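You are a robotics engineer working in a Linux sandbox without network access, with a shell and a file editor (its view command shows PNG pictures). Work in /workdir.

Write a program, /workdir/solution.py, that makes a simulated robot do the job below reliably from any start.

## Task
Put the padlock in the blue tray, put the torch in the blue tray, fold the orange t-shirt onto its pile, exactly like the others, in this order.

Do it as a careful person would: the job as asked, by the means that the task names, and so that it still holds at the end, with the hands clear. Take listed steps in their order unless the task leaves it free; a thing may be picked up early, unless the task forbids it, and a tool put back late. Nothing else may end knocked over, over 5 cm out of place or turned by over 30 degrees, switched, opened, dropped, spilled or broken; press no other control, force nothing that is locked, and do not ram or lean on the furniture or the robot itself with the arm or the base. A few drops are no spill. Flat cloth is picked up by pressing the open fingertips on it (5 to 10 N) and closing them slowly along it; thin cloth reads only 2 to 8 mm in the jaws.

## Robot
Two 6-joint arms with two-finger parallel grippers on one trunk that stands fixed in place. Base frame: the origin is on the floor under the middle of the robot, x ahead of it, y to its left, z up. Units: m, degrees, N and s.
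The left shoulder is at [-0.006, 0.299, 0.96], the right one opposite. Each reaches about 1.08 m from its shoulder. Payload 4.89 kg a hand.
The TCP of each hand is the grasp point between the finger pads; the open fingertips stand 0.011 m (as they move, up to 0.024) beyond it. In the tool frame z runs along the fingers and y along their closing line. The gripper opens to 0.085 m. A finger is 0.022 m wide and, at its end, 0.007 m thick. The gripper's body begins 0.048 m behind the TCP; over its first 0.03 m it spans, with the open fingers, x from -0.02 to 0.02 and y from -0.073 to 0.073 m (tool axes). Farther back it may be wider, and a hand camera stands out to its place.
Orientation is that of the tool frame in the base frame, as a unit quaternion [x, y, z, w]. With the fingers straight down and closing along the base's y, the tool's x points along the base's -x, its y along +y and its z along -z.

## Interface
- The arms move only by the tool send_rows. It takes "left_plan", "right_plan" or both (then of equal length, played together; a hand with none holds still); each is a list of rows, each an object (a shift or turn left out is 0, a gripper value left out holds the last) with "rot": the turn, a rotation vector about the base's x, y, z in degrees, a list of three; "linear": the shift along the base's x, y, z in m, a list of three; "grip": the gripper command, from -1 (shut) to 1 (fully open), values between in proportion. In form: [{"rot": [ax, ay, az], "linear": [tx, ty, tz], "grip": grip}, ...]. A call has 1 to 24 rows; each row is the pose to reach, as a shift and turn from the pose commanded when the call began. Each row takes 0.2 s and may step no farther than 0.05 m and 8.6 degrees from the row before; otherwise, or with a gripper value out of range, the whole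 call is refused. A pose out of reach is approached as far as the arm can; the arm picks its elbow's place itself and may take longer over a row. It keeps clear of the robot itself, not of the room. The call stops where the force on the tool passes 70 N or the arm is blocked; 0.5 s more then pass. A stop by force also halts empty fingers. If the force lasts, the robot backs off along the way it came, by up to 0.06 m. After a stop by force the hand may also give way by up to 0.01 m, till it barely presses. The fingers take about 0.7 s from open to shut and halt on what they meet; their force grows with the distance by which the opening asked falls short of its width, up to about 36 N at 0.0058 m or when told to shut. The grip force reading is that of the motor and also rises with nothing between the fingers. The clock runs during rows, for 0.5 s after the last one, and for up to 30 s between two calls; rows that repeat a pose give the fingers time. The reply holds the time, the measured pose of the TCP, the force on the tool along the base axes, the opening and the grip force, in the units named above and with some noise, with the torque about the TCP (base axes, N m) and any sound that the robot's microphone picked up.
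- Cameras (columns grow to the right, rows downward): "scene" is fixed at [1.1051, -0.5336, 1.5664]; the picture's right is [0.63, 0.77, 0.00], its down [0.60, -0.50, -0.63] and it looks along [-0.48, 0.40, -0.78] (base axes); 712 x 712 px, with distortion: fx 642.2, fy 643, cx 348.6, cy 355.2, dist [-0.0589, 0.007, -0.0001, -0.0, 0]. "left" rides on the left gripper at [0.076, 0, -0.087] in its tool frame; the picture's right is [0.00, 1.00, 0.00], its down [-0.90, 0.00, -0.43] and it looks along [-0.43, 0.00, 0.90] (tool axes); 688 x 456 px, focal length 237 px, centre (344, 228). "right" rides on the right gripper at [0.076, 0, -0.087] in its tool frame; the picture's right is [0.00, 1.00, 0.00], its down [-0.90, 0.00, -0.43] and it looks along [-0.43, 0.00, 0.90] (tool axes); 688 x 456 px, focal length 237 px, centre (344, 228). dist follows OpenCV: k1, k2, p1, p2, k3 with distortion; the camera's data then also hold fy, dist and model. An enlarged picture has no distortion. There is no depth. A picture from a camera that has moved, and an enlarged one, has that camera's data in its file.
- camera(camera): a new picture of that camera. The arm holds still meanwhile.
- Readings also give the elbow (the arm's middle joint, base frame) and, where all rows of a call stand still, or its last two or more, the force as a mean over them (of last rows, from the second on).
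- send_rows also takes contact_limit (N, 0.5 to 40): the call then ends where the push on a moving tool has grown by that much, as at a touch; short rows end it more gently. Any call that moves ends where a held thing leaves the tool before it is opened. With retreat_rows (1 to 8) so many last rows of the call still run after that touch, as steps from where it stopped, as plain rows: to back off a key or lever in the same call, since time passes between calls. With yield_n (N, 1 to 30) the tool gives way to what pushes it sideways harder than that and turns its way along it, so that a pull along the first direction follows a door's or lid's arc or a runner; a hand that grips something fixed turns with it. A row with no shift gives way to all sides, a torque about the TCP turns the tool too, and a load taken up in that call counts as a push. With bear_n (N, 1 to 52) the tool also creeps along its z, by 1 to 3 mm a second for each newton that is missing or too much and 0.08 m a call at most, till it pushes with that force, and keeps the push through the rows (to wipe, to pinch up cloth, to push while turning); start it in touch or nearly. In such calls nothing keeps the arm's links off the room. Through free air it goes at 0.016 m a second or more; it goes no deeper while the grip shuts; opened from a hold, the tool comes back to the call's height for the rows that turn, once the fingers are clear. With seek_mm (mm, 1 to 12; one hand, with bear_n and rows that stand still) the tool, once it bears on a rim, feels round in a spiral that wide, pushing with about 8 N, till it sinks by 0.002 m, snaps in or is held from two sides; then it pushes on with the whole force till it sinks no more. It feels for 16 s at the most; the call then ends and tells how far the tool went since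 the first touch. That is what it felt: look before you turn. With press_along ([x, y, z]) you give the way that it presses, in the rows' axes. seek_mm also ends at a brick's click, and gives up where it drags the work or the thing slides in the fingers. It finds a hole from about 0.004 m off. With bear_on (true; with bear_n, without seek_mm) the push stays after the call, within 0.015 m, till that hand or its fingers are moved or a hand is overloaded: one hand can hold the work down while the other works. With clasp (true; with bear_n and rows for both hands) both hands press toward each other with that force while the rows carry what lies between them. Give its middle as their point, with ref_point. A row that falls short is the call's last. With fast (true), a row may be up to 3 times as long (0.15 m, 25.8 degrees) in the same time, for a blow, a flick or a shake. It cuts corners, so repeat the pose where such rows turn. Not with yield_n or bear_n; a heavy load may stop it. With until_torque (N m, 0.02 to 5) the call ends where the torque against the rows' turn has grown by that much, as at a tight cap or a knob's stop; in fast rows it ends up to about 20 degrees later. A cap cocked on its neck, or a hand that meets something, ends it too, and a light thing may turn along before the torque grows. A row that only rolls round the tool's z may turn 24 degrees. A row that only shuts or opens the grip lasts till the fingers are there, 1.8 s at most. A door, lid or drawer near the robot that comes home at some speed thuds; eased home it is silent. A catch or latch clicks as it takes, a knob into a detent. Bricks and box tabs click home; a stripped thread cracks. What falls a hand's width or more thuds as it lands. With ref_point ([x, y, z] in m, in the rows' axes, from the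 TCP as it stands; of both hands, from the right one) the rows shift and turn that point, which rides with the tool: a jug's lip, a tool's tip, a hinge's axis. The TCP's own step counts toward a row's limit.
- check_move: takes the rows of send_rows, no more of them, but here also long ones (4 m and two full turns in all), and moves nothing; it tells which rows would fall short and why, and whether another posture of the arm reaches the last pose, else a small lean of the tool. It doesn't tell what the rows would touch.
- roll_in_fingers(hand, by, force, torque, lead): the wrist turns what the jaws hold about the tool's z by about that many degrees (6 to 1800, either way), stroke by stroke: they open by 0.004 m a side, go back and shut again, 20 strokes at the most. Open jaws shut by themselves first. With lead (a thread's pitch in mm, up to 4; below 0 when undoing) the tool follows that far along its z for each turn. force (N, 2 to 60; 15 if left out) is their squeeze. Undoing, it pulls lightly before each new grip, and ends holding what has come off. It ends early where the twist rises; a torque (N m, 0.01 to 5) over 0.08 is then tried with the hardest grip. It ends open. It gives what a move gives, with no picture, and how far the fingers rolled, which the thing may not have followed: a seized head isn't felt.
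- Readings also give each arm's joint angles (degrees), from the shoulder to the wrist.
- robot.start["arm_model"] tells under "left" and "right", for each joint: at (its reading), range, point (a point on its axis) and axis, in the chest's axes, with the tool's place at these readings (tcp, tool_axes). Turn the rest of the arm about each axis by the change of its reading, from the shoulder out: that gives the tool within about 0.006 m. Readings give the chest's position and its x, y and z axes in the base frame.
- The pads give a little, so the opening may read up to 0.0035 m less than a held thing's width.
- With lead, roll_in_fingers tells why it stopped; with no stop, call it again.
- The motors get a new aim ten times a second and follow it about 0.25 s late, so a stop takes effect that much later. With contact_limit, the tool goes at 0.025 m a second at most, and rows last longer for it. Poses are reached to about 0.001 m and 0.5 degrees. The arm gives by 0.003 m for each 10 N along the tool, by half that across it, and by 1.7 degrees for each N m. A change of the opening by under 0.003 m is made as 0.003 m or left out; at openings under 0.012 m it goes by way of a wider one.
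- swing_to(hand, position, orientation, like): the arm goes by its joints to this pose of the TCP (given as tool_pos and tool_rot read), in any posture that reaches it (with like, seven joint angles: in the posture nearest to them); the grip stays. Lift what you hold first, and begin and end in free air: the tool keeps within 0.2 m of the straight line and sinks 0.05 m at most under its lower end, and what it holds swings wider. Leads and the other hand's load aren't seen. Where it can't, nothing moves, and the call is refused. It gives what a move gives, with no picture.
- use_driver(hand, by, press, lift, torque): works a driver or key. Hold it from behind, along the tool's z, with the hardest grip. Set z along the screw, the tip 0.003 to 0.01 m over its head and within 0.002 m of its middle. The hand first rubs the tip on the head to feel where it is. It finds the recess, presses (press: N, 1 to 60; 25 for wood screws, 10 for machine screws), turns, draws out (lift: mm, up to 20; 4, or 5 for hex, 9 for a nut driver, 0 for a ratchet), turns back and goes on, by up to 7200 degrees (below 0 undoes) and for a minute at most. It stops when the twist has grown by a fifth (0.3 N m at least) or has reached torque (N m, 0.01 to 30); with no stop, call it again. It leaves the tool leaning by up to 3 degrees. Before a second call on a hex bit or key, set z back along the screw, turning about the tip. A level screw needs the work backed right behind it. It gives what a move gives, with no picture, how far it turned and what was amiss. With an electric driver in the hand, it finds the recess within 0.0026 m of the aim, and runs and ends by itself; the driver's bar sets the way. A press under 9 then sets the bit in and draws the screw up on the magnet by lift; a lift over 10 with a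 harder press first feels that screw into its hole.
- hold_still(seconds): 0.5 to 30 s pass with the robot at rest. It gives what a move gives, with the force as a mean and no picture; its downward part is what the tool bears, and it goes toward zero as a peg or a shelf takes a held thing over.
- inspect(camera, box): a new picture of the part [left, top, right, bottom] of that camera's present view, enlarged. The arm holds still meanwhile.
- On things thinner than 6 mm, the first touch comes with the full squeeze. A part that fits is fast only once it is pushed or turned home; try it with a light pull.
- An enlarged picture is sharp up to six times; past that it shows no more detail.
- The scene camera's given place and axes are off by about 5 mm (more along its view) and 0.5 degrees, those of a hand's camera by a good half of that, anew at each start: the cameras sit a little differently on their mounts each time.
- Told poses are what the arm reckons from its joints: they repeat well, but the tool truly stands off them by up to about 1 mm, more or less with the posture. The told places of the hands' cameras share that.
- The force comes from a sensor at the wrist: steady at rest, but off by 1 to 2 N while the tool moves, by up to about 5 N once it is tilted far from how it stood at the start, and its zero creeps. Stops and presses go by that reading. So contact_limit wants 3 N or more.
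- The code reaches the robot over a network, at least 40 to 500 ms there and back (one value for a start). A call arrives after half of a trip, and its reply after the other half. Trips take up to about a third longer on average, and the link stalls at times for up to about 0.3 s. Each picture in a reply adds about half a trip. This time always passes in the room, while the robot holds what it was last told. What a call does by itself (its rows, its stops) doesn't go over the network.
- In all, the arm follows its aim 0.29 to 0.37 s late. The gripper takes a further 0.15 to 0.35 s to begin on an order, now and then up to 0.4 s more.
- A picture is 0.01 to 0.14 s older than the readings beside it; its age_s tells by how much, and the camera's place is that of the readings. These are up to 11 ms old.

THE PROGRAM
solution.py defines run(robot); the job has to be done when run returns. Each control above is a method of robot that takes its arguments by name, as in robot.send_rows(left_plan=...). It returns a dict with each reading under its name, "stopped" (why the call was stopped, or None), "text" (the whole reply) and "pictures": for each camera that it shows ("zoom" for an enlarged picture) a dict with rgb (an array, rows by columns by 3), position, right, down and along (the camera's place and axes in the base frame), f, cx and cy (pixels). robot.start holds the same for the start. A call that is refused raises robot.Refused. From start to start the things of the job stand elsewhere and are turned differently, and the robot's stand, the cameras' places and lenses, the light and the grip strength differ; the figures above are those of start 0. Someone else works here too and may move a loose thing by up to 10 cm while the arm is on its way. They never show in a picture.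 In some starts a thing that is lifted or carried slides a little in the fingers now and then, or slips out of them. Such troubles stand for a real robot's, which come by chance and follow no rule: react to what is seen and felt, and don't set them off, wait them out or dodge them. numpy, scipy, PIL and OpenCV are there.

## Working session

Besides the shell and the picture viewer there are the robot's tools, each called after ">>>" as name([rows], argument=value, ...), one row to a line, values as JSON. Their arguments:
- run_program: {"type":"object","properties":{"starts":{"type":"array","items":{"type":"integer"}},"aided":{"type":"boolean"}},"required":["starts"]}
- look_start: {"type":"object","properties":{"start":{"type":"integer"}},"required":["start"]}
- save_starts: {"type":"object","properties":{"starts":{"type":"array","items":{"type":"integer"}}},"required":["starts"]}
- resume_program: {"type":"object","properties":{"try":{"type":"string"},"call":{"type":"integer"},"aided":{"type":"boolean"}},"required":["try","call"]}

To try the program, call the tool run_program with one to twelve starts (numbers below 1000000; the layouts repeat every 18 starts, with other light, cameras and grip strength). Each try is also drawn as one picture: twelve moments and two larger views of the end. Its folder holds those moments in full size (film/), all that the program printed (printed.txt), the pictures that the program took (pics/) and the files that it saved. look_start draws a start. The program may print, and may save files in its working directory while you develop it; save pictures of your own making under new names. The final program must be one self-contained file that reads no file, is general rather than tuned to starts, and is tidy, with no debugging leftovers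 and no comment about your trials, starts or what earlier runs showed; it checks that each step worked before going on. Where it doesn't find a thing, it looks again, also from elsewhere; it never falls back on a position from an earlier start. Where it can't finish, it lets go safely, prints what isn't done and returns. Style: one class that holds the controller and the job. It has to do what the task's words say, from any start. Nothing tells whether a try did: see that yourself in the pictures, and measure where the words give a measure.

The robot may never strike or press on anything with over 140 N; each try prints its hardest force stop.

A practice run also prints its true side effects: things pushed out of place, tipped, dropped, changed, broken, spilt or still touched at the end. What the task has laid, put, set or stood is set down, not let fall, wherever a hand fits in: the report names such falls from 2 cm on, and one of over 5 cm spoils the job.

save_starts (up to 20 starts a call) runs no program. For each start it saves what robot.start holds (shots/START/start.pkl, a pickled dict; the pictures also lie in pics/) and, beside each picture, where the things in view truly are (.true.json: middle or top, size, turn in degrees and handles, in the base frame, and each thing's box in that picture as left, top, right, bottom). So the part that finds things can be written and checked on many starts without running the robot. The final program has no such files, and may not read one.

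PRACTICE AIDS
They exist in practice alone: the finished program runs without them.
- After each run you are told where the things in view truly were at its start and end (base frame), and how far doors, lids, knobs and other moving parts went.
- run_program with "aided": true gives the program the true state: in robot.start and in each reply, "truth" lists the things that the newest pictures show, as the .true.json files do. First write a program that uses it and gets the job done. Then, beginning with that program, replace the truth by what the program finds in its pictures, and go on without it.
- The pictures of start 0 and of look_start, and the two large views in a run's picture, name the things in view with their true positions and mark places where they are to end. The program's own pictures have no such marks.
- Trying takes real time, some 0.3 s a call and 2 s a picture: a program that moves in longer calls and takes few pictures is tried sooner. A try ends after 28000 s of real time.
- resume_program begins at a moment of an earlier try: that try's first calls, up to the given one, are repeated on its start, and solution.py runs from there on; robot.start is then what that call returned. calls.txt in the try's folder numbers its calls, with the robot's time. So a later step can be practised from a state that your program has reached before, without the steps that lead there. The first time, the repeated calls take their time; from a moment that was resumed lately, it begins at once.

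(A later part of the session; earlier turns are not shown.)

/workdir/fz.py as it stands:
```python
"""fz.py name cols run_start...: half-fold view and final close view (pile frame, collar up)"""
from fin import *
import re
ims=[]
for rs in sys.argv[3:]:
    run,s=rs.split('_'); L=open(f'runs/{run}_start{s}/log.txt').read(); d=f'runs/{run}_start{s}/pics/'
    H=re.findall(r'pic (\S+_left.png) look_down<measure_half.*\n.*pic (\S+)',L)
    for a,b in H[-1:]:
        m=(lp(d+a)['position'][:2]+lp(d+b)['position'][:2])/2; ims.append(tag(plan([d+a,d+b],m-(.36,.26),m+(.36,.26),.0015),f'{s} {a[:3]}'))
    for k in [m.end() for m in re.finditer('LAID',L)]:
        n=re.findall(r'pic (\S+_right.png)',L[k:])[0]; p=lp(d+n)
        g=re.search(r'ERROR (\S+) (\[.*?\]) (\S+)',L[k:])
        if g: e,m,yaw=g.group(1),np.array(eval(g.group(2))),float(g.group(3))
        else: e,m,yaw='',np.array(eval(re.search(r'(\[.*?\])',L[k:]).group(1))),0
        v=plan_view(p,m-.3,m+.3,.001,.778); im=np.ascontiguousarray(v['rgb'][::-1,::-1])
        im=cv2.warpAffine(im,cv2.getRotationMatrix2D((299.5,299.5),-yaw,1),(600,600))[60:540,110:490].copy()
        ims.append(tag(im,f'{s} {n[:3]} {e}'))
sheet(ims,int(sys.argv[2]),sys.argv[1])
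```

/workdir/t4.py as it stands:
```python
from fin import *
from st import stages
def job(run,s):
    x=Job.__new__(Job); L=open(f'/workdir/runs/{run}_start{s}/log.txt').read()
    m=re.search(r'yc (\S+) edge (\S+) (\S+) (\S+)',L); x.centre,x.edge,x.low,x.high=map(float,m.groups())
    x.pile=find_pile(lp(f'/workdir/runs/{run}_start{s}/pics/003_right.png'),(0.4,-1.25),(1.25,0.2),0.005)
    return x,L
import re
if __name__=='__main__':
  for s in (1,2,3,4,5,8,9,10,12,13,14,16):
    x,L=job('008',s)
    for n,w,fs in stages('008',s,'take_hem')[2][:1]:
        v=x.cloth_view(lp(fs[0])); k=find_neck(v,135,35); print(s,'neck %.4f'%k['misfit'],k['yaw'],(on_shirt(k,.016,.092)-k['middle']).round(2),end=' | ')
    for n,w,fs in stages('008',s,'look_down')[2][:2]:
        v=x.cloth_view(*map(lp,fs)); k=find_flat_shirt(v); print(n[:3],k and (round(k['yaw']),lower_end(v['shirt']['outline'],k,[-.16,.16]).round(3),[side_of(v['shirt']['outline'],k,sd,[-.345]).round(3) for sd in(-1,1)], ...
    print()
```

>>> run_program(starts=[270,272,274,275,277,278,280,281,282,284,285,286])

```text
start 270: the program ran to its end; ended at 289 s after 148 calls; force stops 0; side effects: none; picture: runs/022_start270/film.png
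truly, at the start (base frame, m): padlock middle [0.725, -0.042, 0.749], turned -107.0 degrees; blue tray inside top [0.87, 0.0, 0.744], turned -90.0 degrees; torch middle [0.843, -0.181, 0.754], turned -125.0 degrees; orange t-shirt middle [0.901, -0.423, 0.781], its own corners (two of the hem, then the upper outer ends) [[0.783, -0.343, 0.742], [0.907, -0.405, 0.741], [0.797, -0.472, 0.743], [0.857, -0.328, 0.741]], the middle of its top edge [1.033, -0.471, 0.749], 13% lying open
truly, at the end (base frame, m): padlock middle [0.871, 0.031, 0.753], turned -90.0 degrees; blue tray inside top [0.869, -0.002, 0.744], turned -90.0 degrees; torch middle [0.867, -0.036, 0.758], turned -90.0 degrees; orange t-shirt middle [0.836, -0.907, 0.791], its own corners (two of the hem, then the upper outer ends) [[0.985, -0.824, 0.781], [1.003, -0.901, 0.781], [0.845, -0.859, 0.788], [0.877, -0.923, 0.78]], the middle of its top edge [1.002, -0.86, 0.787], 28% lying open
fold error 0.0193
ended at 289.2

start 272: the program ran to its end; ended at 299 s after 153 calls; force stops 0; side effects: none; picture: runs/022_start272/film.png
truly, at the start (base frame, m): padlock middle [0.595, 0.281, 0.749], turned -47.0 degrees; blue tray inside top [0.77, 0.2, 0.744], turned -90.0 degrees; torch middle [0.712, 0.032, 0.754], turned -24.0 degrees; orange t-shirt middle [0.809, -0.181, 0.781], its own corners (two of the hem, then the upper outer ends) [[0.687, -0.105, 0.742], [0.813, -0.163, 0.741], [0.706, -0.234, 0.743], [0.761, -0.087, 0.741]], the middle of its top edge [0.942, -0.224, 0.749], 13% lying open; blue tray middle [0.77, 0.2, 0.757], turned -90.0 degrees
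truly, at the end (base frame, m): padlock middle [0.771, 0.236, 0.753], turned -91.0 degrees; blue tray inside top [0.77, 0.201, 0.744], turned -90.0 degrees; torch middle [0.768, 0.169, 0.758], turned -91.0 degrees; orange t-shirt middle [0.748, -0.733, 0.795], its own corners (two of the hem, then the upper outer ends) [[0.853, -0.747, 0.781], [0.889, -0.74, 0.781], [0.78, -0.667, 0.799], [0.817, -0.729, 0.782]], the middle of its top edge [0.923, -0.683, 0.781], 28% lying open
fold error 0.0166
ended at 298.8

start 274: the program ran to its end; ended at 830 s after 302 calls; force stops 0; side effects: crew pile was pushed out of place; crew tray was pushed out of place; crew tee is still touched; picture: runs/022_start274/film.png
truly, at the start (base frame, m): padlock middle [0.689, 0.217, 0.749], turned -103.0 degrees; blue tray inside top [0.82, 0.15, 0.744], turned -90.0 degrees; torch middle [0.624, 0.13, 0.754], turned 106.0 degrees; orange t-shirt middle [0.863, -0.338, 0.781], its own corners (two of the hem, then the upper outer ends) [[0.737, -0.271, 0.742], [0.866, -0.32, 0.741], [0.765, -0.399, 0.743], [0.808, -0.248, 0.741]], the middle of its top edge [0.999, -0.371, 0.749], 13% lying open; blue tray middle [0.82, 0.15, 0.757], turned -90.0 degrees
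truly, at the end (base frame, m): padlock middle [0.823, 0.415, 0.753], turned -91.0 degrees; blue tray inside top [0.822, 0.385, 0.744], turned -91.0 degrees; torch middle [0.823, 0.341, 0.758], turned 89.0 degrees; orange t-shirt middle [0.545, -0.154, 1.075], its own corners (two of the hem, then the upper outer ends) [[0.517, 0.152, 1.345], [0.598, 0.194, 0.904], [0.531, -0.277, 0.717], [0.5, -0.39, 1.269]], the middle of its top edge [0.546, -0.425, 1.059], 15% lying open
fold error 0.0266
timeout

start 275: the program ran to its end; ended at 336 s after 150 calls; force stops 0; side effects: none; picture: runs/022_start275/film.png
truly, at the start (base frame, m): padlock middle [0.571, 0.218, 0.749], turned -58.0 degrees; blue tray inside top [0.72, 0.25, 0.744], turned -90.0 degrees; torch middle [0.554, 0.056, 0.754], turned -94.0 degrees; orange t-shirt middle [0.771, -0.252, 0.781], its own corners (two of the hem, then the upper outer ends) [[0.628, -0.257, 0.742], [0.765, -0.235, 0.741], [0.716, -0.353, 0.743], [0.679, -0.201, 0.741]], the middle of its top edge [0.906, -0.213, 0.749], 13% lying open; blue tray middle [0.72, 0.25, 0.757], turned -90.0 degrees
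truly, at the end (base frame, m): padlock middle [0.723, 0.274, 0.753], turned -90.0 degrees; blue tray inside top [0.719, 0.245, 0.744], turned -90.0 degrees; torch middle [0.719, 0.207, 0.758], turned -90.0 degrees; orange t-shirt middle [0.778, -0.521, 0.791], its own corners (two of the hem, then the upper outer ends) [[0.928, -0.526, 0.781], [0.934, -0.589, 0.781], [0.803, -0.475, 0.789], [0.824, -0.575, 0.78]], the middle of its top edge [0.952, -0.536, 0.783], 27% lying open
fold error 0.0086
ended at 336.3

start 277: the program ran to its end; ended at 738 s after 304 calls; force stops 0; side effects: none; picture: runs/022_start277/film.png
truly, at the start (base frame, m): padlock middle [0.6, 0.162, 0.749], turned 60.0 degrees; blue tray inside top [0.77, 0.2, 0.744], turned -90.0 degrees; torch middle [0.583, 0.282, 0.754], turned -26.0 degrees; orange t-shirt middle [0.807, -0.305, 0.781], its own corners (two of the hem, then the upper outer ends) [[0.682, -0.235, 0.742], [0.811, -0.287, 0.741], [0.707, -0.363, 0.743], [0.754, -0.214, 0.741]], the middle of its top edge [0.942, -0.341, 0.749], 13% lying open; blue tray middle [0.77, 0.2, 0.757], turned -90.0 degrees
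truly, at the end (base frame, m): padlock middle [0.767, 0.222, 0.753], turned 90.0 degrees; blue tray inside top [0.77, 0.194, 0.744], turned -90.0 degrees; torch middle [0.774, 0.156, 0.758], turned -90.0 degrees; orange t-shirt middle [0.795, -0.739, 0.791], its own corners (two of the hem, then the upper outer ends) [[0.935, -0.662, 0.781], [0.957, -0.742, 0.781], [0.814, -0.675, 0.789], [0.85, -0.762, 0.78]], the middle of its top edge [0.959, -0.694, 0.786], 28% lying open
fold error 0.0245
fold error 0.0056
ended at 738.3

start 278: the program ran to its end; ended at 303 s after 140 calls; force stops 0; side effects: none; picture: runs/022_start278/film.png
truly, at the start (base frame, m): padlock middle [0.558, 0.255, 0.749], turned 131.0 degrees; blue tray inside top [0.72, 0.15, 0.744], turned -90.0 degrees; torch middle [0.503, 0.069, 0.754], turned 50.0 degrees; orange t-shirt middle [0.686, -0.25, 0.781], its own corners (two of the hem, then the upper outer ends) [[0.546, -0.223, 0.742], [0.684, -0.232, 0.741], [0.61, -0.337, 0.743], [0.607, -0.18, 0.741]], the middle of its top edge [0.826, -0.242, 0.749], 13% lying open; blue tray middle [0.72, 0.15, 0.757], turned -90.0 degrees
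truly, at the end (base frame, m): padlock middle [0.72, 0.181, 0.753], turned 90.0 degrees; blue tray inside top [0.721, 0.149, 0.744], turned -90.0 degrees; torch middle [0.721, 0.115, 0.758], turned 90.0 degrees; orange t-shirt middle [0.674, -0.67, 0.791], its own corners (two of the hem, then the upper outer ends) [[0.827, -0.674, 0.781], [0.824, -0.727, 0.781], [0.717, -0.624, 0.789], [0.709, -0.702, 0.78]], the middle of its top edge [0.85, -0.676, 0.782], 27% lying open
fold error 0.0161
ended at 303.0

start 280: the program ran to its end; ended at 275 s after 139 calls; force stops 0; side effects: none; picture: runs/022_start280/film.png
truly, at the start (base frame, m): padlock middle [0.602, 0.542, 0.749], turned -1.0 degrees; blue tray inside top [0.65, 0.294, 0.744], turned 90.0 degrees; torch middle [0.513, 0.304, 0.754], turned -10.0 degrees; orange t-shirt middle [0.771, -0.096, 0.781], its own corners (two of the hem, then the upper outer ends) [[0.659, -0.007, 0.742], [0.778, -0.078, 0.741], [0.664, -0.138, 0.743], [0.734, 0.002, 0.741]], the middle of its top edge [0.899, -0.153, 0.749], 13% lying open; blue tray middle [0.65, 0.294, 0.757], turned 90.0 degrees
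truly, at the end (base frame, m): padlock middle [0.651, 0.328, 0.753], turned -91.0 degrees; blue tray inside top [0.65, 0.295, 0.744], turned 90.0 degrees; torch middle [0.65, 0.262, 0.758], turned -90.0 degrees; orange t-shirt middle [0.78, -0.453, 0.791], its own corners (two of the hem, then the upper outer ends) [[0.931, -0.473, 0.781], [0.916, -0.531, 0.789], [0.818, -0.403, 0.789], [0.827, -0.487, 0.78]], the middle of its top edge [0.952, -0.488, 0.781], 27% lying open
fold error 0.0107
ended at 275.1

start 281: the program ran to its end; ended at 327 s after 154 calls; force stops 0; side effects: none; picture: runs/022_start281/film.png
truly, at the start (base frame, m): padlock middle [0.65, 0.431, 0.749], turned -72.0 degrees; blue tray inside top [0.82, 0.35, 0.744], turned -90.0 degrees; torch middle [0.684, 0.234, 0.754], turned 25.0 degrees; orange t-shirt middle [0.884, -0.113, 0.781], its own corners (two of the hem, then the upper outer ends) [[0.775, -0.02, 0.742], [0.891, -0.096, 0.741], [0.775, -0.151, 0.743], [0.85, -0.013, 0.741]], the middle of its top edge [1.01, -0.175, 0.749], 13% lying open; blue tray middle [0.82, 0.35, 0.757], turned -90.0 degrees
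truly, at the end (base frame, m): padlock middle [0.821, 0.38, 0.753], turned -90.0 degrees; blue tray inside top [0.82, 0.348, 0.744], turned -90.0 degrees; torch middle [0.818, 0.313, 0.758], turned 90.0 degrees; orange t-shirt middle [0.9, -0.471, 0.79], its own corners (two of the hem, then the upper outer ends) [[1.021, -0.362, 0.781], [1.061, -0.443, 0.781], [0.918, -0.407, 0.789], [0.946, -0.497, 0.78]], the middle of its top edge [1.057, -0.401, 0.786], 28% lying open
fold error 0.008
ended at 326.6

start 282: the program ran to its end; ended at 333 s after 155 calls; force stops 0; side effects: none; picture: runs/022_start282/film.png
truly, at the start (base frame, m): padlock middle [0.52, 0.48, 0.749], turned -51.0 degrees; blue tray inside top [0.72, 0.45, 0.744], turned -90.0 degrees; torch middle [0.558, 0.31, 0.754], turned -110.0 degrees; orange t-shirt middle [0.695, 0.036, 0.781], its own corners (two of the hem, then the upper outer ends) [[0.58, 0.119, 0.742], [0.701, 0.053, 0.741], [0.59, -0.011, 0.743], [0.654, 0.132, 0.741]], the middle of its top edge [0.826, -0.017, 0.749], 13% lying open; blue tray middle [0.72, 0.45, 0.757], turned -90.0 degrees
truly, at the end (base frame, m): padlock middle [0.722, 0.482, 0.753], turned -89.0 degrees; blue tray inside top [0.721, 0.448, 0.744], turned -89.0 degrees; torch middle [0.723, 0.415, 0.758], turned -90.0 degrees; orange t-shirt middle [0.735, -0.517, 0.79], its own corners (two of the hem, then the upper outer ends) [[0.886, -0.436, 0.781], [0.909, -0.501, 0.781], [0.752, -0.463, 0.788], [0.784, -0.538, 0.78]], the middle of its top edge [0.888, -0.445, 0.786], 28% lying open
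fold error 0.0091
ended at 333.0

start 284: the program ran to its end; ended at 698 s after 266 calls; force stops 0; side effects: none; picture: runs/022_start284/film.png
truly, at the start (base frame, m): padlock middle [0.702, 0.565, 0.749], turned 120.0 degrees; blue tray inside top [0.87, 0.4, 0.744], turned -90.0 degrees; torch middle [0.725, 0.459, 0.754], turned -88.0 degrees; orange t-shirt middle [0.916, -0.107, 0.781], its own corners (two of the hem, then the upper outer ends) [[0.803, -0.02, 0.742], [0.923, -0.089, 0.741], [0.81, -0.15, 0.743], [0.877, -0.009, 0.741]], the middle of its top edge [1.045, -0.162, 0.749], 13% lying open
truly, at the end (base frame, m): padlock middle [0.87, 0.431, 0.753], turned 90.0 degrees; blue tray inside top [0.87, 0.398, 0.744], turned -90.0 degrees; torch middle [0.87, 0.364, 0.758], turned -90.0 degrees; orange t-shirt middle [0.957, -0.404, 0.791], its own corners (two of the hem, then the upper outer ends) [[1.11, -0.351, 0.781], [1.104, -0.43, 0.784], [0.991, -0.34, 0.789], [1.016, -0.45, 0.78]], the middle of its top edge [1.123, -0.383, 0.785], 27% lying open
fold error 0.0082
ended at 698.2

start 285: the program ran to its end; ended at 748 s after 292 calls; force stops 0; side effects: crew tray was pushed out of place; crew tee is still touched; picture: runs/022_start285/film.png
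truly, at the start (base frame, m): padlock middle [0.667, 0.497, 0.749], turned 3.0 degrees; blue tray inside top [0.87, 0.4, 0.744], turned -90.0 degrees; torch middle [0.698, 0.339, 0.754], turned 149.0 degrees; orange t-shirt middle [0.923, -0.108, 0.781], its own corners (two of the hem, then the upper outer ends) [[0.791, -0.054, 0.742], [0.925, -0.09, 0.741], [0.832, -0.178, 0.743], [0.86, -0.024, 0.741]], the middle of its top edge [1.062, -0.128, 0.749], 13% lying open; blue tray middle [0.87, 0.4, 0.757], turned -90.0 degrees
truly, at the end (base frame, m): padlock middle [0.88, 0.652, 0.753], turned -90.0 degrees; blue tray inside top [0.869, 0.625, 0.744], turned -90.0 degrees; torch middle [0.875, 0.586, 0.758], turned 89.0 degrees; orange t-shirt middle [0.6, 0.034, 1.091], its own corners (two of the hem, then the upper outer ends) [[0.568, 0.389, 1.338], [0.593, 0.407, 0.899], [0.617, -0.091, 0.744], [0.569, -0.199, 1.269]], the middle of its top edge [0.598, -0.243, 1.066], 10% lying open
fold error 0.041
timeout

start 286: the program ran to its end; ended at 515 s after 218 calls; force stops 0; side effects: none; picture: runs/022_start286/film.png
truly, at the start (base frame, m): padlock middle [0.776, 0.66, 0.749], turned -14.0 degrees; blue tray inside top [0.87, 0.5, 0.744], turned -90.0 degrees; torch middle [0.676, 0.597, 0.754], turned 118.0 degrees; orange t-shirt middle [0.881, 0.082, 0.781], its own corners (two of the hem, then the upper outer ends) [[0.738, 0.086, 0.742], [0.876, 0.1, 0.741], [0.82, -0.016, 0.743], [0.792, 0.138, 0.741]], the middle of its top edge [1.018, 0.113, 0.749], 13% lying open
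truly, at the end (base frame, m): padlock middle [0.875, 0.522, 0.753], turned -90.0 degrees; blue tray inside top [0.869, 0.495, 0.744], turned -90.0 degrees; torch middle [0.871, 0.457, 0.758], turned 90.0 degrees; orange t-shirt middle [0.907, -0.382, 0.794], its own corners (two of the hem, then the upper outer ends) [[1.063, -0.401, 0.781], [1.037, -0.418, 0.781], [0.96, -0.335, 0.801], [0.951, -0.437, 0.78]], the middle of its top edge [1.086, -0.407, 0.783], 27% lying open
fold error 0.0173
ended at 514.6
```

```bash
cd /workdir && python3 ev.py 022 | cut -c1-1500
```

```text
270 tray@5 make_room@46 p059 heap@68 ends@77 p085 two@123 side@132 p094 two@142 side@151 p103 half_line@157 fold_in_half@168 measure_half@176 HALF [0.7955, -0.1985] -90.0 0.0282 0.3444 move_pile@181 fold_line@207 lay_on_pile@222 fold_error@236 ERROR 0.0193 [0.7925000000000002, -0.4874999999999999] -51.0 put_down@239 put_back@241 move_pile@244 put_back@270 

272 tray@5 make_room@46 p059 heap@65 ends@73 p083 two@115 side@126 p093 two@135 side@145 p102 two@154 side@164 p111 two@173 side@182 p119 half_line@187 fold_in_half@200 measure_half@207 HALF [0.7373, -0.0235] -87.9 0.0287 0.3697 move_pile@213 fold_line@228 lay_on_pile@235 fold_error@248 ERROR 0.0166 [0.6675000000000002, -0.3224999999999996] -1.0 put_down@251 put_back@253 move_pile@256 put_back@282 

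274 tray@5 make_room@56 move_pile@76 p071 heap@92 ends@102 p096 ends@159 p119 ends@213 p134 two@245 shoulder@257 side@281 p150 two@292 side@302 p158 two@312 side@323 p166 two@334 side@344 p174 two@355 side@365 p182 half_line@372 fold_in_half@386 measure_half@394 HALF [0.7515, -0.0602] -89.2 0.0285 0.3589 move_pile@402 fold_line@420 lay_on_pile@426 fold_error@442 ERROR 0.0266 [0.7200000000000003, -0.29249999999999965] 0.5 **the shirt does not lie neatly on its pile** put_down@446 clear_pile@449 put_down@454 make_room@466 move_pile@469 p231 heap@488 ends@498 p251 two@549 side@560 p259 two@570 side@580 p267 two@590 side@600 p274 two@611 side@621 p282 two@632 side@643 p289 two@653 side@664 p297 ends@681 p316 ends@733 p336 two@781 shoulder@793 side@816 p350 two@826 

275 tray@6 make_room@58 move_pile@77 p069 heap@94 ends@105 p095 two@155 shoulder@167 side@190 p112 two@200 side@211 p121 half_line@218 fold_in_half@230 measure_half@237 HALF [0.6899, -0.0522] -90.3 0.03 0.3558 move_pile@244 fold_line@260 lay_on_pile@267 fold_error@282 ERROR 0.0086 [0.6575, -0.3424999999999997] -3.0 put_down@286 put_back@288 move_pile@291 put_back@317 

277 tray@5 make_room@50 p060 heap@70 ends@79 p085 two@126 shoulder@138 side@161 p103 two@170 side@180 p112 half_line@186 fold_in_half@201 measure_half@208 HALF [0.759, -0.0112] -87.4 0.0295 0.3581 move_pile@214 fold_line@230 lay_on_pile@249 fold_error@262 ERROR 0.0245 [0.6950000000000003, -0.3424999999999997] -8.5 **the shirt does not lie neatly on its pile** put_down@265 clear_pile@268 put_down@273 make_room@286 move_pile@288 p169 heap@307 ends@316 **the shirt is not to be seen** put_down@321 p181 heap@334 ends@343 p202 ends@394 p220 two@433 shoulder@445 side@466 p235 ends@482 p252 ends@526 p270 two@565 shoulder@575 side@596 p284 two@605 side@615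 p292 half_line@621 fold_in_half@634 measure_half@642 HALF [0.7537, -0.0067] -88.0 0.0301 0.3538 move_pile@648 fold_line@664 lay_on_pile@670 fold_error@685 ERROR 0.0056 [0.6975000000000002, -0.33749999999999974] -8.5 put_down@689 put_back@691 move_pile@694 put_back@720 

278 tray@5 make_room@55 move_pile@74 p069 heap@90 ends@100 p094 two@146 side@158 p103 two@168 side@179 p112 half_line@186 fold_in_half@201 measure_half@210 HALF [0.7072, -0.0545] -88.6 0.0289 0.3623 move_pile@216 !!'stopped in row 2 (right hand): the held thing left the tool;  fold_line@233 lay_on_pile@240 fold_error@256 ERROR 0.0161 [0.6599999999999999, -0.35499999999999976] -6.5 put_down@260 put_back@262 move_pile@264 put_back@282 

280 tray@5 make_room@51 move_pile@69 p068 heap@84 ends@93 p092 two@137 side@147 p101 two@156 side@166 p110 half_line@172 fold_in_half@183 measure_half@190 HALF [0.689, -0.0642] -89.7 0.029 0.3617 move_pile@196 fold_line@211 lay_on_pile@218 fold_error@233 ERROR 0.0107 [0.675, -0.36499999999999977] -9.5 put_down@236 put_back@238 move_pile@241 put_back@257 

281 tray@5 **the padlock did not come between the jaws** make_room@75 move_pile@94 p087 heap@110 ends@120 p112 two@172 side@182 p121 two@192 side@202 p130 half_line@210 fold_in_half@225 measure_half@233 HALF [0.772, 0.0235] -88.2 0.0282 0.3534 move_pile@240 fold_line@256 lay_on_pile@263 fold_error@278 ERROR 0.008 [0.7425000000000002, -0.2749999999999996] 2.0 put_down@282 put_back@284 move_pile@288 put_back@308 

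282 tray@6 make_room@54 move_pile@72 p068 heap@86 ends@96 p093 ends@148 p114 two@188 side@198 p122 two@208 side@217 p131 half_line@224 fold_in_half@237 measure_half@246 HALF [0.6978, -0.0552] -90.5 0.0285 0.3527 move_pile@252 fold_line@268 lay_on_pile@276 fold_error@290 ERROR 0.0091 [0.6400000000000001, -0.31499999999999967] 7.0 put_down@293 put_back@295 move_pile@299 put_back@316 

284 tray@7 make_room@60 move_pile@79 p069 heap@97 ends@107 p094 two@157 shoulder@169 side@192 p111 two@202 side@212 p120 two@223 side@233 p128 two@244 side@254 p137 half_line@262 fold_in_half@276 measure_half@284 HALF [0.7925, 0.0505] -88.2 0.0272 0.355 move_pile@292 !!'stopped in row 2 (right hand): the held thing left the tool;  fold_line@308 lay_on_pile@322 **the shirt's lower half slipped out of the jaws** put_down@327 make_room@338 move_pile@341 !!'stopped in row 2 (right hand): the held thing left the tool;  p179 heap@359 ends@369 p200 ends@424 p213 two@454 side@464 p221 ends@483 p234 two@514 shoulder@526 side@551 p249 two@560 side@570 p257 half_line@578 fold_in_half@595 measure_half@603 HALF [0.794, 0.055] -90.1 0.0301 0.3499 move_pile@611 !!'stopped in row 2 (right hand): the held thing left the tool;  fold_line@627 lay_on_pile@636 fold_error@650 ERROR 0.0082 [0.7950000000000002, -0.2574999999999997] 0.5 put_down@654 put_back@656 move_pile@659 put_back@678 

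285 tray@6 make_room@55 p061 heap@77 ends@87 p086 two@133 shoulder@144 side@168 p103 two@176 shoulder@186 side@207 p120 two@216 side@225 p128 half_line@231 fold_in_half@244 measure_half@252 HALF [0.817, 0.06] -89.7 0.0291 0.3587 move_pile@258 fold_line@273 lay_on_pile@288 fold_error@302 ERROR 0.041 [0.7750000000000002, -0.2674999999999996] -1.0 **the shirt does not lie neatly on its pile** put_down@305 clear_pile@308 put_down@314 make_room@326 move_pile@328 p183 heap@345 ends@354 p203 two@400 shoulder@410 side@433 p218 ends@450 p236 ends@492 **the shirt is not to be seen** put_down@497 p248 heap@510 ends@519 p267 ends@568 p287 ends@621 p300 two@647 shoulder@658 side@680 p314 two@689 side@698 p321 two@706 side@716 p329 two@725 side@734 p336 two@743 

286 tray@6 make_room@55 move_pile@73 p069 heap@88 ends@98 p095 two@144 side@155 p104 two@165 side@176 p113 half_line@182 fold_in_half@195 measure_half@203 **the shirt's halves do not lie evenly** put_down@207 make_room@209 p131 ends@227 p146 ends@260 p168 ends@314 p181 two@342 shoulder@353 side@377 p197 two@386 side@396 p204 half_line@404 fold_in_half@417 measure_half@424 HALF [0.8025, 0.0628] -89.3 0.0313 0.3413 move_pile@431 !!'stopped in row 2 (right hand): the held thing left the tool;  fold_line@447 lay_on_pile@454 fold_error@470 ERROR 0.0173 [0.8000000000000003, -0.26749999999999957] -3.0 put_down@474 put_back@476 move_pile@479 put_back@494 
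```

```bash
cd /workdir && python3 fe.py 022; python3 fz.py f022 6 022_270 022_272 022_275 022_277 022_278 022_280 022_281 022_282 022_284 022_286 022_274 022_285; ls -la view/f022.png
```

```text
022_start270 0.3444 pile [184, 176, 142, 156] out [7, 3, 11, -6] size [10, 6] collar [174, 0] [-15, -4] 0.0193
022_start272 0.3697 pile [181, 173, 141, 156] out [3, 14, 2, -8] size [17, -5] collar [173, 1] [-2, -15] 0.0166
022_start274 0.3589 pile [185, 174, 142, 145] out [-8, 27, 10, 8] size [19, 18] collar [174, 2] [-14, 2] 0.0266
022_start275 0.3558 pile [177, 174, 140, 140] out [0, 9, 6, -2] size [8, 4] collar [170, 6] [-12, -1] 0.0086
022_start277 0.3581 pile [178, 173, 140, 140] out [2, 25, 3, 12] size [28, 14] collar [169, 7] [-5, -30] 0.0245
022_start277 0.3538 pile [178, 173, 140, 140] out [-3, 7, 3, 1] size [4, 4] collar [169, 6] [-9, -9] 0.0056
022_start278 0.3623 pile [183, 175, 141, 146] out [3, 10, 6, -3] size [13, 3] collar [173, 1] [-5, 5] 0.0161
022_start280 0.3617 pile [176, 175, 139, 141] out [3, 10, 3, -3] size [13, 0] collar [168, 4] [-8, -9] 0.0107
022_start281 0.3534 pile [178, 172, 138, 140] out [-6, 10, 8, 6] size [4, 14] collar [170, 4] [-12, -6] 0.008
022_start282 0.3527 pile [182, 176, 142, 144] out [-1, 7, 8, 0] size [6, 7] collar [172, 3] [-12, 4] 0.0091
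022_start284 0.3499 pile [180, 174, 141, 142] out [-2, 8, 3, 3] size [6, 5] collar [171, 3] [-9, -11] 0.0082
022_start285 0.3587 pile [182, 172, 140, 144] out [2, 8, 2, 8] size [10, 10] collar [174, 1] [-5, -41] 0.041
022_start286 0.3413 pile [181, 175, 141, 143] out [2, 14, -1, 6] size [16, 4] collar [173, 2] [-10, -14] 0.0173
-rw-r--r-- 1 agent agent 4475607 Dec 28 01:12 view/f022.png
```

View /workdir/view/f022.png

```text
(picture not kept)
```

```bash
cd /workdir && ls -la --time-style=full-iso runs/022_start274/log.txt runs/022_start274/film.png runs/022_start270/log.txt; tail -2 runs/022_start274/log.txt | cut -c1-200; tail -2 runs/022_start285/log.txt | cut -c1-200; tail -2 runs/022_start277/log.txt | cut -c1-200; for s in 270 272 274 275 277 278 280 281 282 284 285 286; do echo == $s; grep -E "HALF|fold_line|lay_on_pile|ERROR" runs/022_start$s/log.txt | grep -v "pic \|let_go" | cut -c8-210; done
```

```text
-rw-r--r-- 1 agent agent   16377 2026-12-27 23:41:59.877403124 +0000 runs/022_start270/log.txt
-rw-r--r-- 1 agent agent 1081950 1970-01-01 00:00:00.000000000 +0000 runs/022_start274/film.png
-rw-r--r-- 1 agent agent   39749 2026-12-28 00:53:54.627137377 +0000 runs/022_start274/log.txt
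[ 7492] t=826.5 pinch<take_two<lay_again<spread n=16 | l [0.609, 0.12, 0.766] F[1.2, 0.0, 4.8] w3.1 | r [0.662, -0.403, 0.767] F[-0.1, 0.3, 6.8] w4.5
[ 7524] t=829.8 haul<haul_pair<stretch<take_two n=11 | l [0.534, 0.139, 1.352] F[0.3, -0.6, 0.1] w3.1 | r [0.535, -0.366, 1.349] F[0.3, 0.2, -1.5] w4.5
[ 7512] t=748.2 stretch<take_two<lay_again<spread n=4 | l [0.589, 0.368, 1.351] F[-0.4, -2.0, -1.8] w3.6 | r [0.589, -0.208, 1.351] F[1.0, 1.5, -0.2] w3.6
     !! ["stopped in row 1 (right hand): the force on the tool changed by as much as was asked; the commanded pose now lies on the row's line, as far along as the tool got"]
   pic 351_left.png look_closely<move_tray<put_back
[ 6837] t=738.3 put_back n=6 | l [0.499, 0.55, 1.2] F[1.7, -0.1, 1.2] w85.1
== 270
.7955, -0.1985] -90.0 0.0282 0.3444
 t=206.8 pinch<take_fold_line<fold_onto_pile<fold_shirt n=19 | l [0.66, 0.103, 0.768] F[-1.0, -0.5, 9.0] w6.0 | r [0.66, -0.155, 0.768] F[0.3, -0.1, 9.0] w6.9
 t=208.5 haul<guide<take_fold_line<fold_onto_pile n=5 | l [0.649, 0.1, 0.816] F[-1.3, -3.2, 0.7] w4.8 | r [0.659, -0.168, 0.819] F[0.3, 0.4, 0.0] w3.2
 t=210.1 take_fold_line<fold_onto_pile<fold_shirt n=4 | l [0.66, 0.102, 0.77] F[-1.7, -0.3, 6.3] w4.8 | r [0.66, -0.156, 0.769] F[0.9, -0.8, 2.1] w3.2
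 t=212.0 take_fold_line<fold_onto_pile<fold_shirt n=3 | r [0.659, -0.156, 0.798] F[0.2, -0.6, 0.6] w44.8
 t=216.1 pinch<take_fold_line<fold_onto_pile<fold_shirt n=10 | r [0.66, -0.143, 0.768] F[0.9, -0.3, 7.3] w6.9
 t=217.8 haul<guide<take_fold_line<fold_onto_pile n=5 | l [0.65, 0.1, 0.819] F[-1.1, -3.4, 0.8] w4.3 | r [0.659, -0.155, 0.82] F[0.8, 0.9, 0.1] w6.4
 t=222.3 haul<guide<lay_on_pile<fold_onto_pile n=19 | l [0.641, -0.392, 1.29] F[1.8, -7.9, 2.1] w4.1 | r [0.802, -0.602, 1.307] F[-0.8, 2.6, -0.1] w6.4
 t=228.8 haul<guide<lay_on_pile<fold_onto_pile n=24 | l [0.635, -0.403, 0.854] F[0.0, -4.1, 0.3] w4.1 | r [0.801, -0.612, 0.858] F[0.2, 1.3, 0.0] w6.0
 t=230.1 haul<guide<lay_on_pile<fold_onto_pile n=3 | l [0.597, -0.434, 0.815] F[1.2, -3.4, 2.0] w4.1 | r [0.763, -0.644, 0.819] F[1.5, 1.3, 1.8] w6.0
.0193 [0.7925000000000002, -0.4874999999999999] -51.0
== 272
.7373, -0.0235] -87.9 0.0287 0.3697
 t=228.5 pinch<take_fold_line<fold_onto_pile<fold_shirt n=18 | l [0.59, 0.295, 0.768] F[0.0, 0.6, 9.4] w4.9 | r [0.6, 0.041, 0.768] F[0.3, 0.5, 7.1] w6.1
 t=230.2 haul<guide<take_fold_line<fold_onto_pile n=5 | l [0.578, 0.29, 0.816] F[-0.8, -0.5, 0.6] w2.3 | r [0.599, 0.028, 0.82] F[0.3, 1.0, -1.0] w4.9
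 t=235.1 haul<guide<lay_on_pile<fold_onto_pile n=21 | l [0.512, -0.365, 1.3] F[0.7, -2.0, 0.3] w2.0 | r [0.774, -0.377, 1.308] F[-0.5, -0.7, -0.9] w4.3
 t=240.6 haul<guide<lay_on_pile<fold_onto_pile n=24 | l [0.516, -0.358, 0.88] F[0.4, -0.2, 0.1] w2.0 | r [0.781, -0.363, 0.884] F[-0.2, 0.5, -0.6] w4.3
 t=242.0 haul<guide<lay_on_pile<fold_onto_pile n=4 | l [0.518, -0.435, 0.817] F[0.7, 0.8, 0.5] w2.3 | r [0.781, -0.44, 0.82] F[-0.2, 0.8, 0.2] w4.9
.0166 [0.6675000000000002, -0.3224999999999996] -1.0
== 274
.7515, -0.0602] -89.2 0.0285 0.3589
 t=419.8 pinch<take_fold_line<fold_onto_pile<fold_shirt n=18 | l [0.611, 0.252, 0.768] F[-0.2, 0.2, 8.2] w3.6 | r [0.616, -0.007, 0.769] F[0.0, 0.1, 9.8] w3.9
 t=421.8 haul<guide<take_fold_line<fold_onto_pile n=5 | l [0.601, 0.247, 0.817] F[1.1, -0.4, -0.9] w3.1 | r [0.614, -0.02, 0.819] F[0.1, 0.9, -0.6] w3.9
 t=426.5 haul<guide<lay_on_pile<fold_onto_pile n=19 | l [0.57, -0.328, 1.3] F[3.3, 0.6, -2.2] w3.1 | r [0.832, -0.356, 1.307] F[-0.8, 0.9, 0.9] w3.9
 t=433.1 haul<guide<lay_on_pile<fold_onto_pile n=24 | l [0.576, -0.322, 0.882] F[1.6, 1.3, -1.6] w2.8 | r [0.845, -0.343, 0.883] F[-0.5, 0.2, -0.3] w3.9
 t=434.8 haul<guide<lay_on_pile<fold_onto_pile n=4 | l [0.573, -0.398, 0.818] F[1.8, 2.3, -0.6] w2.8 | r [0.842, -0.42, 0.818] F[-0.3, 1.1, -0.2] w3.9
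.0266 [0.7200000000000003, -0.29249999999999965] 0.5
== 275
.6899, -0.0522] -90.3 0.03 0.3558
 t=260.2 pinch<take_fold_line<fold_onto_pile<fold_shirt n=19 | l [0.556, 0.26, 0.769] F[-1.0, -1.2, 9.9] w4.4 | r [0.555, -0.008, 0.768] F[0.0, -0.1, 7.9] w8.5
 t=262.1 haul<guide<take_fold_line<fold_onto_pile n=5 | l [0.544, 0.256, 0.816] F[-1.2, -1.0, 1.5] w4.0 | r [0.554, -0.021, 0.82] F[-0.3, 0.4, -1.1] w8.1
 t=267.1 haul<guide<lay_on_pile<fold_onto_pile n=20 | l [0.5, -0.373, 1.3] F[1.0, -0.4, 0.8] w4.0 | r [0.775, -0.41, 1.308] F[-1.7, -1.3, -1.1] w7.2
 t=272.9 haul<guide<lay_on_pile<fold_onto_pile n=24 | l [0.506, -0.368, 0.88] F[0.3, 0.5, 0.0] w4.0 | r [0.784, -0.397, 0.884] F[-0.9, 0.0, -0.7] w7.2
 t=274.6 haul<guide<lay_on_pile<fold_onto_pile n=4 | l [0.501, -0.443, 0.817] F[1.2, 2.6, 3.8] w4.0 | r [0.778, -0.473, 0.82] F[-0.4, 0.8, 0.6] w7.2
.0086 [0.6575, -0.3424999999999997] -3.0
== 277
.759, -0.0112] -87.4 0.0295 0.3581
 t=229.8 pinch<take_fold_line<fold_onto_pile<fold_shirt n=18 | l [0.61, 0.297, 0.768] F[0.5, -0.8, 9.9] w3.6 | r [0.621, 0.03, 0.769] F[-2.4, 0.4, 10.8] w3.6
 t=233.4 take_fold_line<fold_onto_pile<fold_shirt n=3 | r [0.622, 0.029, 0.795] F[-0.2, 0.8, -0.7] w44.5
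 t=236.2 pinch<take_fold_line<fold_onto_pile<fold_shirt n=10 | r [0.621, 0.041, 0.769] F[-3.0, 0.3, 11.3] w3.6
 t=239.2 take_fold_line<fold_onto_pile<fold_shirt n=3 | r [0.621, 0.041, 0.794] F[0.2, 0.8, -0.9] w54.0
 t=242.1 pinch<take_fold_line<fold_onto_pile<fold_shirt n=10 | r [0.62, 0.05, 0.769] F[-1.5, 0.8, 9.4] w5.6
 t=243.8 haul<guide<take_fold_line<fold_onto_pile n=5 | l [0.597, 0.292, 0.818] F[0.7, -2.2, 2.6] w3.1 | r [0.62, 0.036, 0.819] F[0.1, 1.9, -0.9] w4.8
 t=248.8 haul<guide<lay_on_pile<fold_onto_pile n=21 | l [0.533, -0.357, 1.299] F[3.9, -3.7, -1.2] w3.1 | r [0.787, -0.41, 1.308] F[-0.7, 1.0, -0.8] w4.8
 t=254.4 haul<guide<lay_on_pile<fold_onto_pile n=24 | l [0.538, -0.35, 0.88] F[1.9, -1.3, 0.2] w3.1 | r [0.794, -0.397, 0.884] F[-0.4, 1.2, -0.5] w4.8
 t=255.9 haul<guide<lay_on_pile<fold_onto_pile n=4 | l [0.527, -0.426, 0.816] F[2.7, -0.2, 0.3] w3.1 | r [0.784, -0.473, 0.82] F[-1.0, 2.0, 0.5] w4.8
.0245 [0.6950000000000003, -0.3424999999999997] -8.5
.7537, -0.0067] -88.0 0.0301 0.3538
 t=663.5 pinch<take_fold_line<fold_onto_pile<fold_shirt n=18 | l [0.608, 0.297, 0.768] F[-0.6, -0.6, 9.2] w5.9 | r [0.617, 0.032, 0.768] F[0.5, 1.7, 8.4] w7.3
 t=665.2 haul<guide<take_fold_line<fold_onto_pile n=5 | l [0.595, 0.292, 0.817] F[1.2, -2.6, 1.8] w5.6 | r [0.616, 0.019, 0.82] F[0.0, 3.3, -1.1] w6.7
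 t=669.9 haul<guide<lay_on_pile<fold_onto_pile n=20 | l [0.536, -0.352, 1.3] F[5.1, -4.2, -1.2] w4.5 | r [0.804, -0.414, 1.307] F[-1.2, 1.6, -0.7] w6.7
 t=676.3 haul<guide<lay_on_pile<fold_onto_pile n=24 | l [0.543, -0.346, 0.881] F[3.0, -0.8, -0.3] w4.5 | r [0.816, -0.398, 0.884] F[-1.1, 1.8, -1.2] w6.4
 t=677.8 haul<guide<lay_on_pile<fold_onto_pile n=4 | l [0.53, -0.42, 0.818] F[3.0, 1.0, 2.7] w4.5 | r [0.802, -0.475, 0.82] F[-0.7, 3.0, 0.5] w6.7
.0056 [0.6975000000000002, -0.33749999999999974] -8.5
== 278
.7072, -0.0545] -88.6 0.0289 0.3623
 t=233.1 pinch<take_fold_line<fold_onto_pile<fold_shirt n=18 | l [0.565, 0.26, 0.768] F[-0.1, -0.5, 9.9] w3.9 | r [0.571, -0.003, 0.768] F[0.5, 0.6, 8.9] w7.3
 t=235.0 haul<guide<take_fold_line<fold_onto_pile n=5 | l [0.552, 0.257, 0.817] F[0.0, -0.8, 1.7] w3.6 | r [0.57, -0.016, 0.82] F[0.0, 0.9, -0.6] w6.0
 t=239.9 haul<guide<lay_on_pile<fold_onto_pile n=20 | l [0.492, -0.376, 1.299] F[2.5, 0.1, 0.8] w3.1 | r [0.763, -0.428, 1.307] F[-1.1, -0.0, -1.0] w3.9
 t=245.6 haul<guide<lay_on_pile<fold_onto_pile n=24 | l [0.498, -0.37, 0.881] F[0.7, 0.8, 0.4] w3.1 | r [0.769, -0.414, 0.884] F[-0.9, 0.1, -0.4] w3.9
 t=247.2 haul<guide<lay_on_pile<fold_onto_pile n=4 | l [0.489, -0.446, 0.817] F[0.8, 1.3, 1.2] w3.1 | r [0.759, -0.491, 0.82] F[-0.4, 1.3, 0.9] w3.9
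.0161 [0.6599999999999999, -0.35499999999999976] -6.5
== 280
.689, -0.0642] -89.7 0.029 0.3617
 t=210.6 pinch<take_fold_line<fold_onto_pile<fold_shirt n=18 | l [0.552, 0.252, 0.768] F[-0.6, 0.1, 10.4] w6.0 | r [0.553, -0.012, 0.768] F[-1.4, -0.2, 9.2] w7.6
 t=212.4 haul<guide<take_fold_line<fold_onto_pile n=5 | l [0.539, 0.249, 0.816] F[-3.3, -1.3, 0.0] w5.6 | r [0.552, -0.024, 0.82] F[-0.5, 1.0, -0.7] w6.4
 t=217.5 haul<guide<lay_on_pile<fold_onto_pile n=21 | l [0.512, -0.38, 1.299] F[-2.4, -1.7, -1.9] w5.2 | r [0.778, -0.441, 1.308] F[-1.8, -0.2, -0.8] w6.0
 t=223.9 haul<guide<lay_on_pile<fold_onto_pile n=24 | l [0.518, -0.374, 0.88] F[-0.2, -0.4, -1.0] w4.8 | r [0.789, -0.429, 0.883] F[-1.2, 0.1, -0.2] w6.0
 t=225.5 haul<guide<lay_on_pile<fold_onto_pile n=4 | l [0.505, -0.449, 0.817] F[-0.7, 1.6, 1.8] w4.8 | r [0.777, -0.504, 0.818] F[-1.9, 0.3, 0.7] w6.4
.0107 [0.675, -0.36499999999999977] -9.5
== 281
.772, 0.0235] -88.2 0.0282 0.3534
 t=256.3 pinch<take_fold_line<fold_onto_pile<fold_shirt n=18 | l [0.627, 0.329, 0.768] F[0.2, -1.1, 8.7] w6.0 | r [0.636, 0.063, 0.768] F[-0.4, 0.3, 7.2] w4.8
 t=258.3 haul<guide<take_fold_line<fold_onto_pile n=5 | l [0.615, 0.322, 0.817] F[0.7, -2.3, -0.4] w4.8 | r [0.635, 0.05, 0.82] F[-1.2, 0.8, -0.8] w4.8
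 t=263.4 haul<guide<lay_on_pile<fold_onto_pile n=21 | l [0.588, -0.313, 1.301] F[4.0, -3.8, -1.4] w4.8 | r [0.857, -0.33, 1.306] F[-3.7, 0.7, -0.1] w4.8
 t=269.4 haul<guide<lay_on_pile<fold_onto_pile n=24 | l [0.594, -0.307, 0.879] F[2.3, -1.3, -0.9] w4.4 | r [0.871, -0.315, 0.884] F[-2.9, -0.2, -0.7] w4.4
 t=271.1 haul<guide<lay_on_pile<fold_onto_pile n=4 | l [0.595, -0.383, 0.817] F[2.6, 1.2, 1.5] w4.8 | r [0.871, -0.392, 0.82] F[-2.0, 0.7, 0.6] w4.4
.008 [0.7425000000000002, -0.2749999999999996] 2.0
== 282
.6978, -0.0552] -90.5 0.0285 0.3527
 t=268.3 pinch<take_fold_line<fold_onto_pile<fold_shirt n=19 | l [0.566, 0.255, 0.769] F[0.3, 0.3, 10.0] w7.6 | r [0.563, -0.01, 0.768] F[-0.6, 0.3, 8.0] w5.6
 t=270.1 haul<guide<take_fold_line<fold_onto_pile n=5 | l [0.552, 0.25, 0.817] F[-0.8, 0.4, 1.1] w6.7 | r [0.561, -0.024, 0.82] F[-0.7, 1.0, -0.8] w5.6
 t=275.7 haul<guide<lay_on_pile<fold_onto_pile n=21 | l [0.491, -0.37, 1.299] F[2.8, 2.3, -1.3] w5.3 | r [0.762, -0.359, 1.308] F[-2.8, -0.3, -1.5] w5.3
 t=281.4 haul<guide<lay_on_pile<fold_onto_pile n=24 | l [0.492, -0.363, 0.881] F[2.2, 2.2, -1.2] w5.3 | r [0.766, -0.345, 0.884] F[-1.9, 0.4, -0.5] w5.3
 t=282.9 haul<guide<lay_on_pile<fold_onto_pile n=4 | l [0.5, -0.44, 0.818] F[2.9, 4.0, 2.3] w5.3 | r [0.775, -0.421, 0.819] F[-2.6, 0.4, 0.0] w5.3
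.0091 [0.6400000000000001, -0.31499999999999967] 7.0
== 284
.7925, 0.0505] -88.2 0.0272 0.355
 t=308.4 pinch<take_fold_line<fold_onto_pile<fold_shirt n=18 | l [0.648, 0.357, 0.768] F[-0.1, 0.6, 8.4] w3.2 | r [0.656, 0.091, 0.768] F[-0.7, 0.2, 8.9] w3.2
 t=311.4 take_fold_line<fold_onto_pile<fold_shirt n=3 | r [0.656, 0.09, 0.794] F[0.3, -0.2, -0.1] w44.6
 t=315.1 pinch<take_fold_line<fold_onto_pile<fold_shirt n=10 | r [0.655, 0.102, 0.769] F[-0.3, 0.0, 8.4] w4.0
 t=317.1 haul<guide<take_fold_line<fold_onto_pile n=5 | l [0.634, 0.35, 0.817] F[0.2, -0.2, -0.1] w3.2 | r [0.655, 0.09, 0.819] F[0.2, 0.3, -0.2] w4.0
 t=322.3 haul<guide<lay_on_pile<fold_onto_pile n=21 | l [0.633, -0.292, 1.298] F[1.3, -1.6, 0.9] w3.2 | r [0.891, -0.316, 1.304] F[-0.3, -0.6, -1.4] w3.6
.794, 0.055] -90.1 0.0301 0.3499
 t=626.9 pinch<take_fold_line<fold_onto_pile<fold_shirt n=19 | l [0.66, 0.362, 0.768] F[-0.4, 1.1, 9.3] w6.8 | r [0.659, 0.099, 0.769] F[-0.0, 0.2, 8.0] w6.5
 t=630.3 haul<guide<take_fold_line<fold_onto_pile n=5 | l [0.647, 0.355, 0.817] F[0.1, -0.2, -0.2] w5.0 | r [0.658, 0.086, 0.819] F[0.7, 0.9, -0.7] w6.5
 t=635.5 haul<guide<lay_on_pile<fold_onto_pile n=21 | l [0.635, -0.294, 1.298] F[2.2, -2.3, 0.7] w4.3 | r [0.899, -0.319, 1.303] F[-1.4, -0.6, -1.6] w5.0
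 t=641.4 haul<guide<lay_on_pile<fold_onto_pile n=24 | l [0.641, -0.288, 0.88] F[0.1, 0.7, -0.4] w4.0 | r [0.914, -0.304, 0.883] F[1.5, 1.3, -1.3] w4.7
 t=643.2 haul<guide<lay_on_pile<fold_onto_pile n=4 | l [0.639, -0.364, 0.817] F[0.3, 1.1, 2.0] w4.3 | r [0.914, -0.38, 0.82] F[0.5, 1.0, 1.7] w4.7
.0082 [0.7950000000000002, -0.2574999999999997] 0.5
== 285
.817, 0.06] -89.7 0.0291 0.3587
 t=272.9 pinch<take_fold_line<fold_onto_pile<fold_shirt n=18 | l [0.68, 0.374, 0.768] F[-0.9, 0.3, 8.8] w5.5 | r [0.681, 0.107, 0.769] F[-0.2, -0.6, 7.9] w4.0
 t=274.7 haul<guide<take_fold_line<fold_onto_pile n=5 | l [0.668, 0.366, 0.817] F[-0.6, -1.3, 0.3] w4.7 | r [0.681, 0.094, 0.819] F[-0.1, 0.0, -0.1] w3.6
 t=276.4 take_fold_line<fold_onto_pile<fold_shirt n=4 | l [0.68, 0.374, 0.77] F[-0.5, -1.4, 5.5] w4.7 | r [0.681, 0.107, 0.77] F[-1.0, -1.4, 3.5] w3.6
 t=278.4 take_fold_line<fold_onto_pile<fold_shirt n=3 | r [0.68, 0.107, 0.799] F[0.4, -0.4, 0.0] w45.2
 t=281.2 pinch<take_fold_line<fold_onto_pile<fold_shirt n=10 | r [0.682, 0.119, 0.77] F[-0.7, -0.4, 9.6] w6.1
 t=283.0 haul<guide<take_fold_line<fold_onto_pile n=5 | l [0.668, 0.367, 0.819] F[-1.0, -1.3, 0.0] w4.4 | r [0.68, 0.106, 0.818] F[-0.3, -0.3, -0.9] w5.5
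 t=288.1 haul<guide<lay_on_pile<fold_onto_pile n=21 | l [0.617, -0.301, 1.299] F[5.0, -0.4, -0.3] w4.4 | r [0.874, -0.318, 1.306] F[-1.9, -1.6, -0.9] w5.1
 t=293.7 haul<guide<lay_on_pile<fold_onto_pile n=24 | l [0.621, -0.295, 0.88] F[2.2, 1.5, -0.5] w4.0 | r [0.886, -0.303, 0.883] F[-0.3, 0.0, 0.0] w5.1
 t=295.3 haul<guide<lay_on_pile<fold_onto_pile n=4 | l [0.621, -0.37, 0.816] F[2.9, 2.3, 1.1] w4.0 | r [0.887, -0.38, 0.818] F[-0.7, 0.2, 0.8] w5.1
.041 [0.7750000000000002, -0.2674999999999996] -1.0
== 286
.8025, 0.0628] -89.3 0.0313 0.3413
 t=446.7 pinch<take_fold_line<fold_onto_pile<fold_shirt n=18 | l [0.665, 0.359, 0.77] F[-0.1, -0.0, 12.7] w7.6 | r [0.667, 0.105, 0.768] F[-0.8, 0.2, 8.0] w4.8
 t=448.6 haul<guide<take_fold_line<fold_onto_pile n=5 | l [0.65, 0.353, 0.815] F[-1.5, -0.6, 0.3] w6.0 | r [0.665, 0.092, 0.819] F[-0.7, 1.0, -1.0] w4.4
 t=453.7 haul<guide<lay_on_pile<fold_onto_pile n=21 | l [0.642, -0.293, 1.298] F[-0.1, -0.4, -1.2] w4.8 | r [0.898, -0.328, 1.304] F[-3.3, 0.9, 0.6] w4.0
 t=460.2 haul<guide<lay_on_pile<fold_onto_pile n=24 | l [0.648, -0.286, 0.881] F[0.4, 0.9, -0.5] w4.4 | r [0.912, -0.313, 0.883] F[-0.8, 0.1, -0.6] w4.0
 t=462.8 haul<guide<lay_on_pile<fold_onto_pile n=4 | l [0.644, -0.362, 0.818] F[0.3, 2.2, 3.4] w4.4 | r [0.909, -0.39, 0.819] F[-0.8, 0.9, -0.1] w4.0
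.0173 [0.8000000000000003, -0.26749999999999957] -3.0
```

```bash
cd /workdir && cat sv.py | head -40; python3 sv.py s274 7 022_274; python3 sv.py s285 7 022_285 022_286; python3 sv.py s277 7 022_277 022_284
```

```text
"""sv.py name cols run_start[:from:to]...: every view of spread, with what lies_flat measures"""
from t4 import *
ims=[]
for rs in sys.argv[3:]:
    rs,*rg=rs.split(':'); run,s=rs.split('_'); x,L=job(run,s); d=f'runs/{run}_start{s}/pics/'
    x.pile=dict(x.pile,middle=x.pile['middle']-(0,corners(x.pile)[:,1].max()-x.low))
    for g in re.finditer(r'pic (\S+_left.png) look_down<spread.*\n.*pic (\S+).*\n(.*)',L):
        a,b,nx=g.groups()
        if rg and not int(rg[0])<=int(a[:3])<=int(rg[1]): continue
        ps=[lp(d+a),lp(d+b)]; v=dict(x.cloth_view(*ps),pictures=dict(right=ps[1])); f=find_front(v); more=''
        if f:
            o=v['shirt']['outline']; t,bb=ends_of(o,f,(-.15,.15)); lost=SHIRT_LENGTH-shoulder_drop(.15)-(bb-t)-(0,TUCK/2)
            more=f"l{lost[0]*1e3:.0f},{lost[1]*1e3:.0f} u{side_of(o,f,1,[-.11])[0]*1e3:.0f} cov{int(covers(v,f,.08,.63,.41))}"
        im=v['rgb'].copy(); im[~v['seen']]//=3; P=lambda p:tuple(np.rint((p-v['low'])/v['cell'])[::-1].astype(int).tolist())
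        m=P(np.array([x.edge,x.centre])); im=im[20:280,max(0,m[0]-185):m[0]+185][::-1,::-1]
        w=re.search(r't=\S+ (\S+)',nx); w=[k for k in ('take_two','take_heap','take_tip','fold_in_half') if w and k in w.group(1)]
        im=tag(cv2.resize(np.ascontiguousarray(im),None,fx=.75,fy=.75,interpolation=cv2.INTER_AREA),f"{s} {a[:3]} {''.join(w)[5:]}")
        cv2.putText(im,more,(4,im.shape[0]-3),0,.45,(255,255,0),1); ims.append(im)
sheet(ims,int(sys.argv[2]),sys.argv[1])
```

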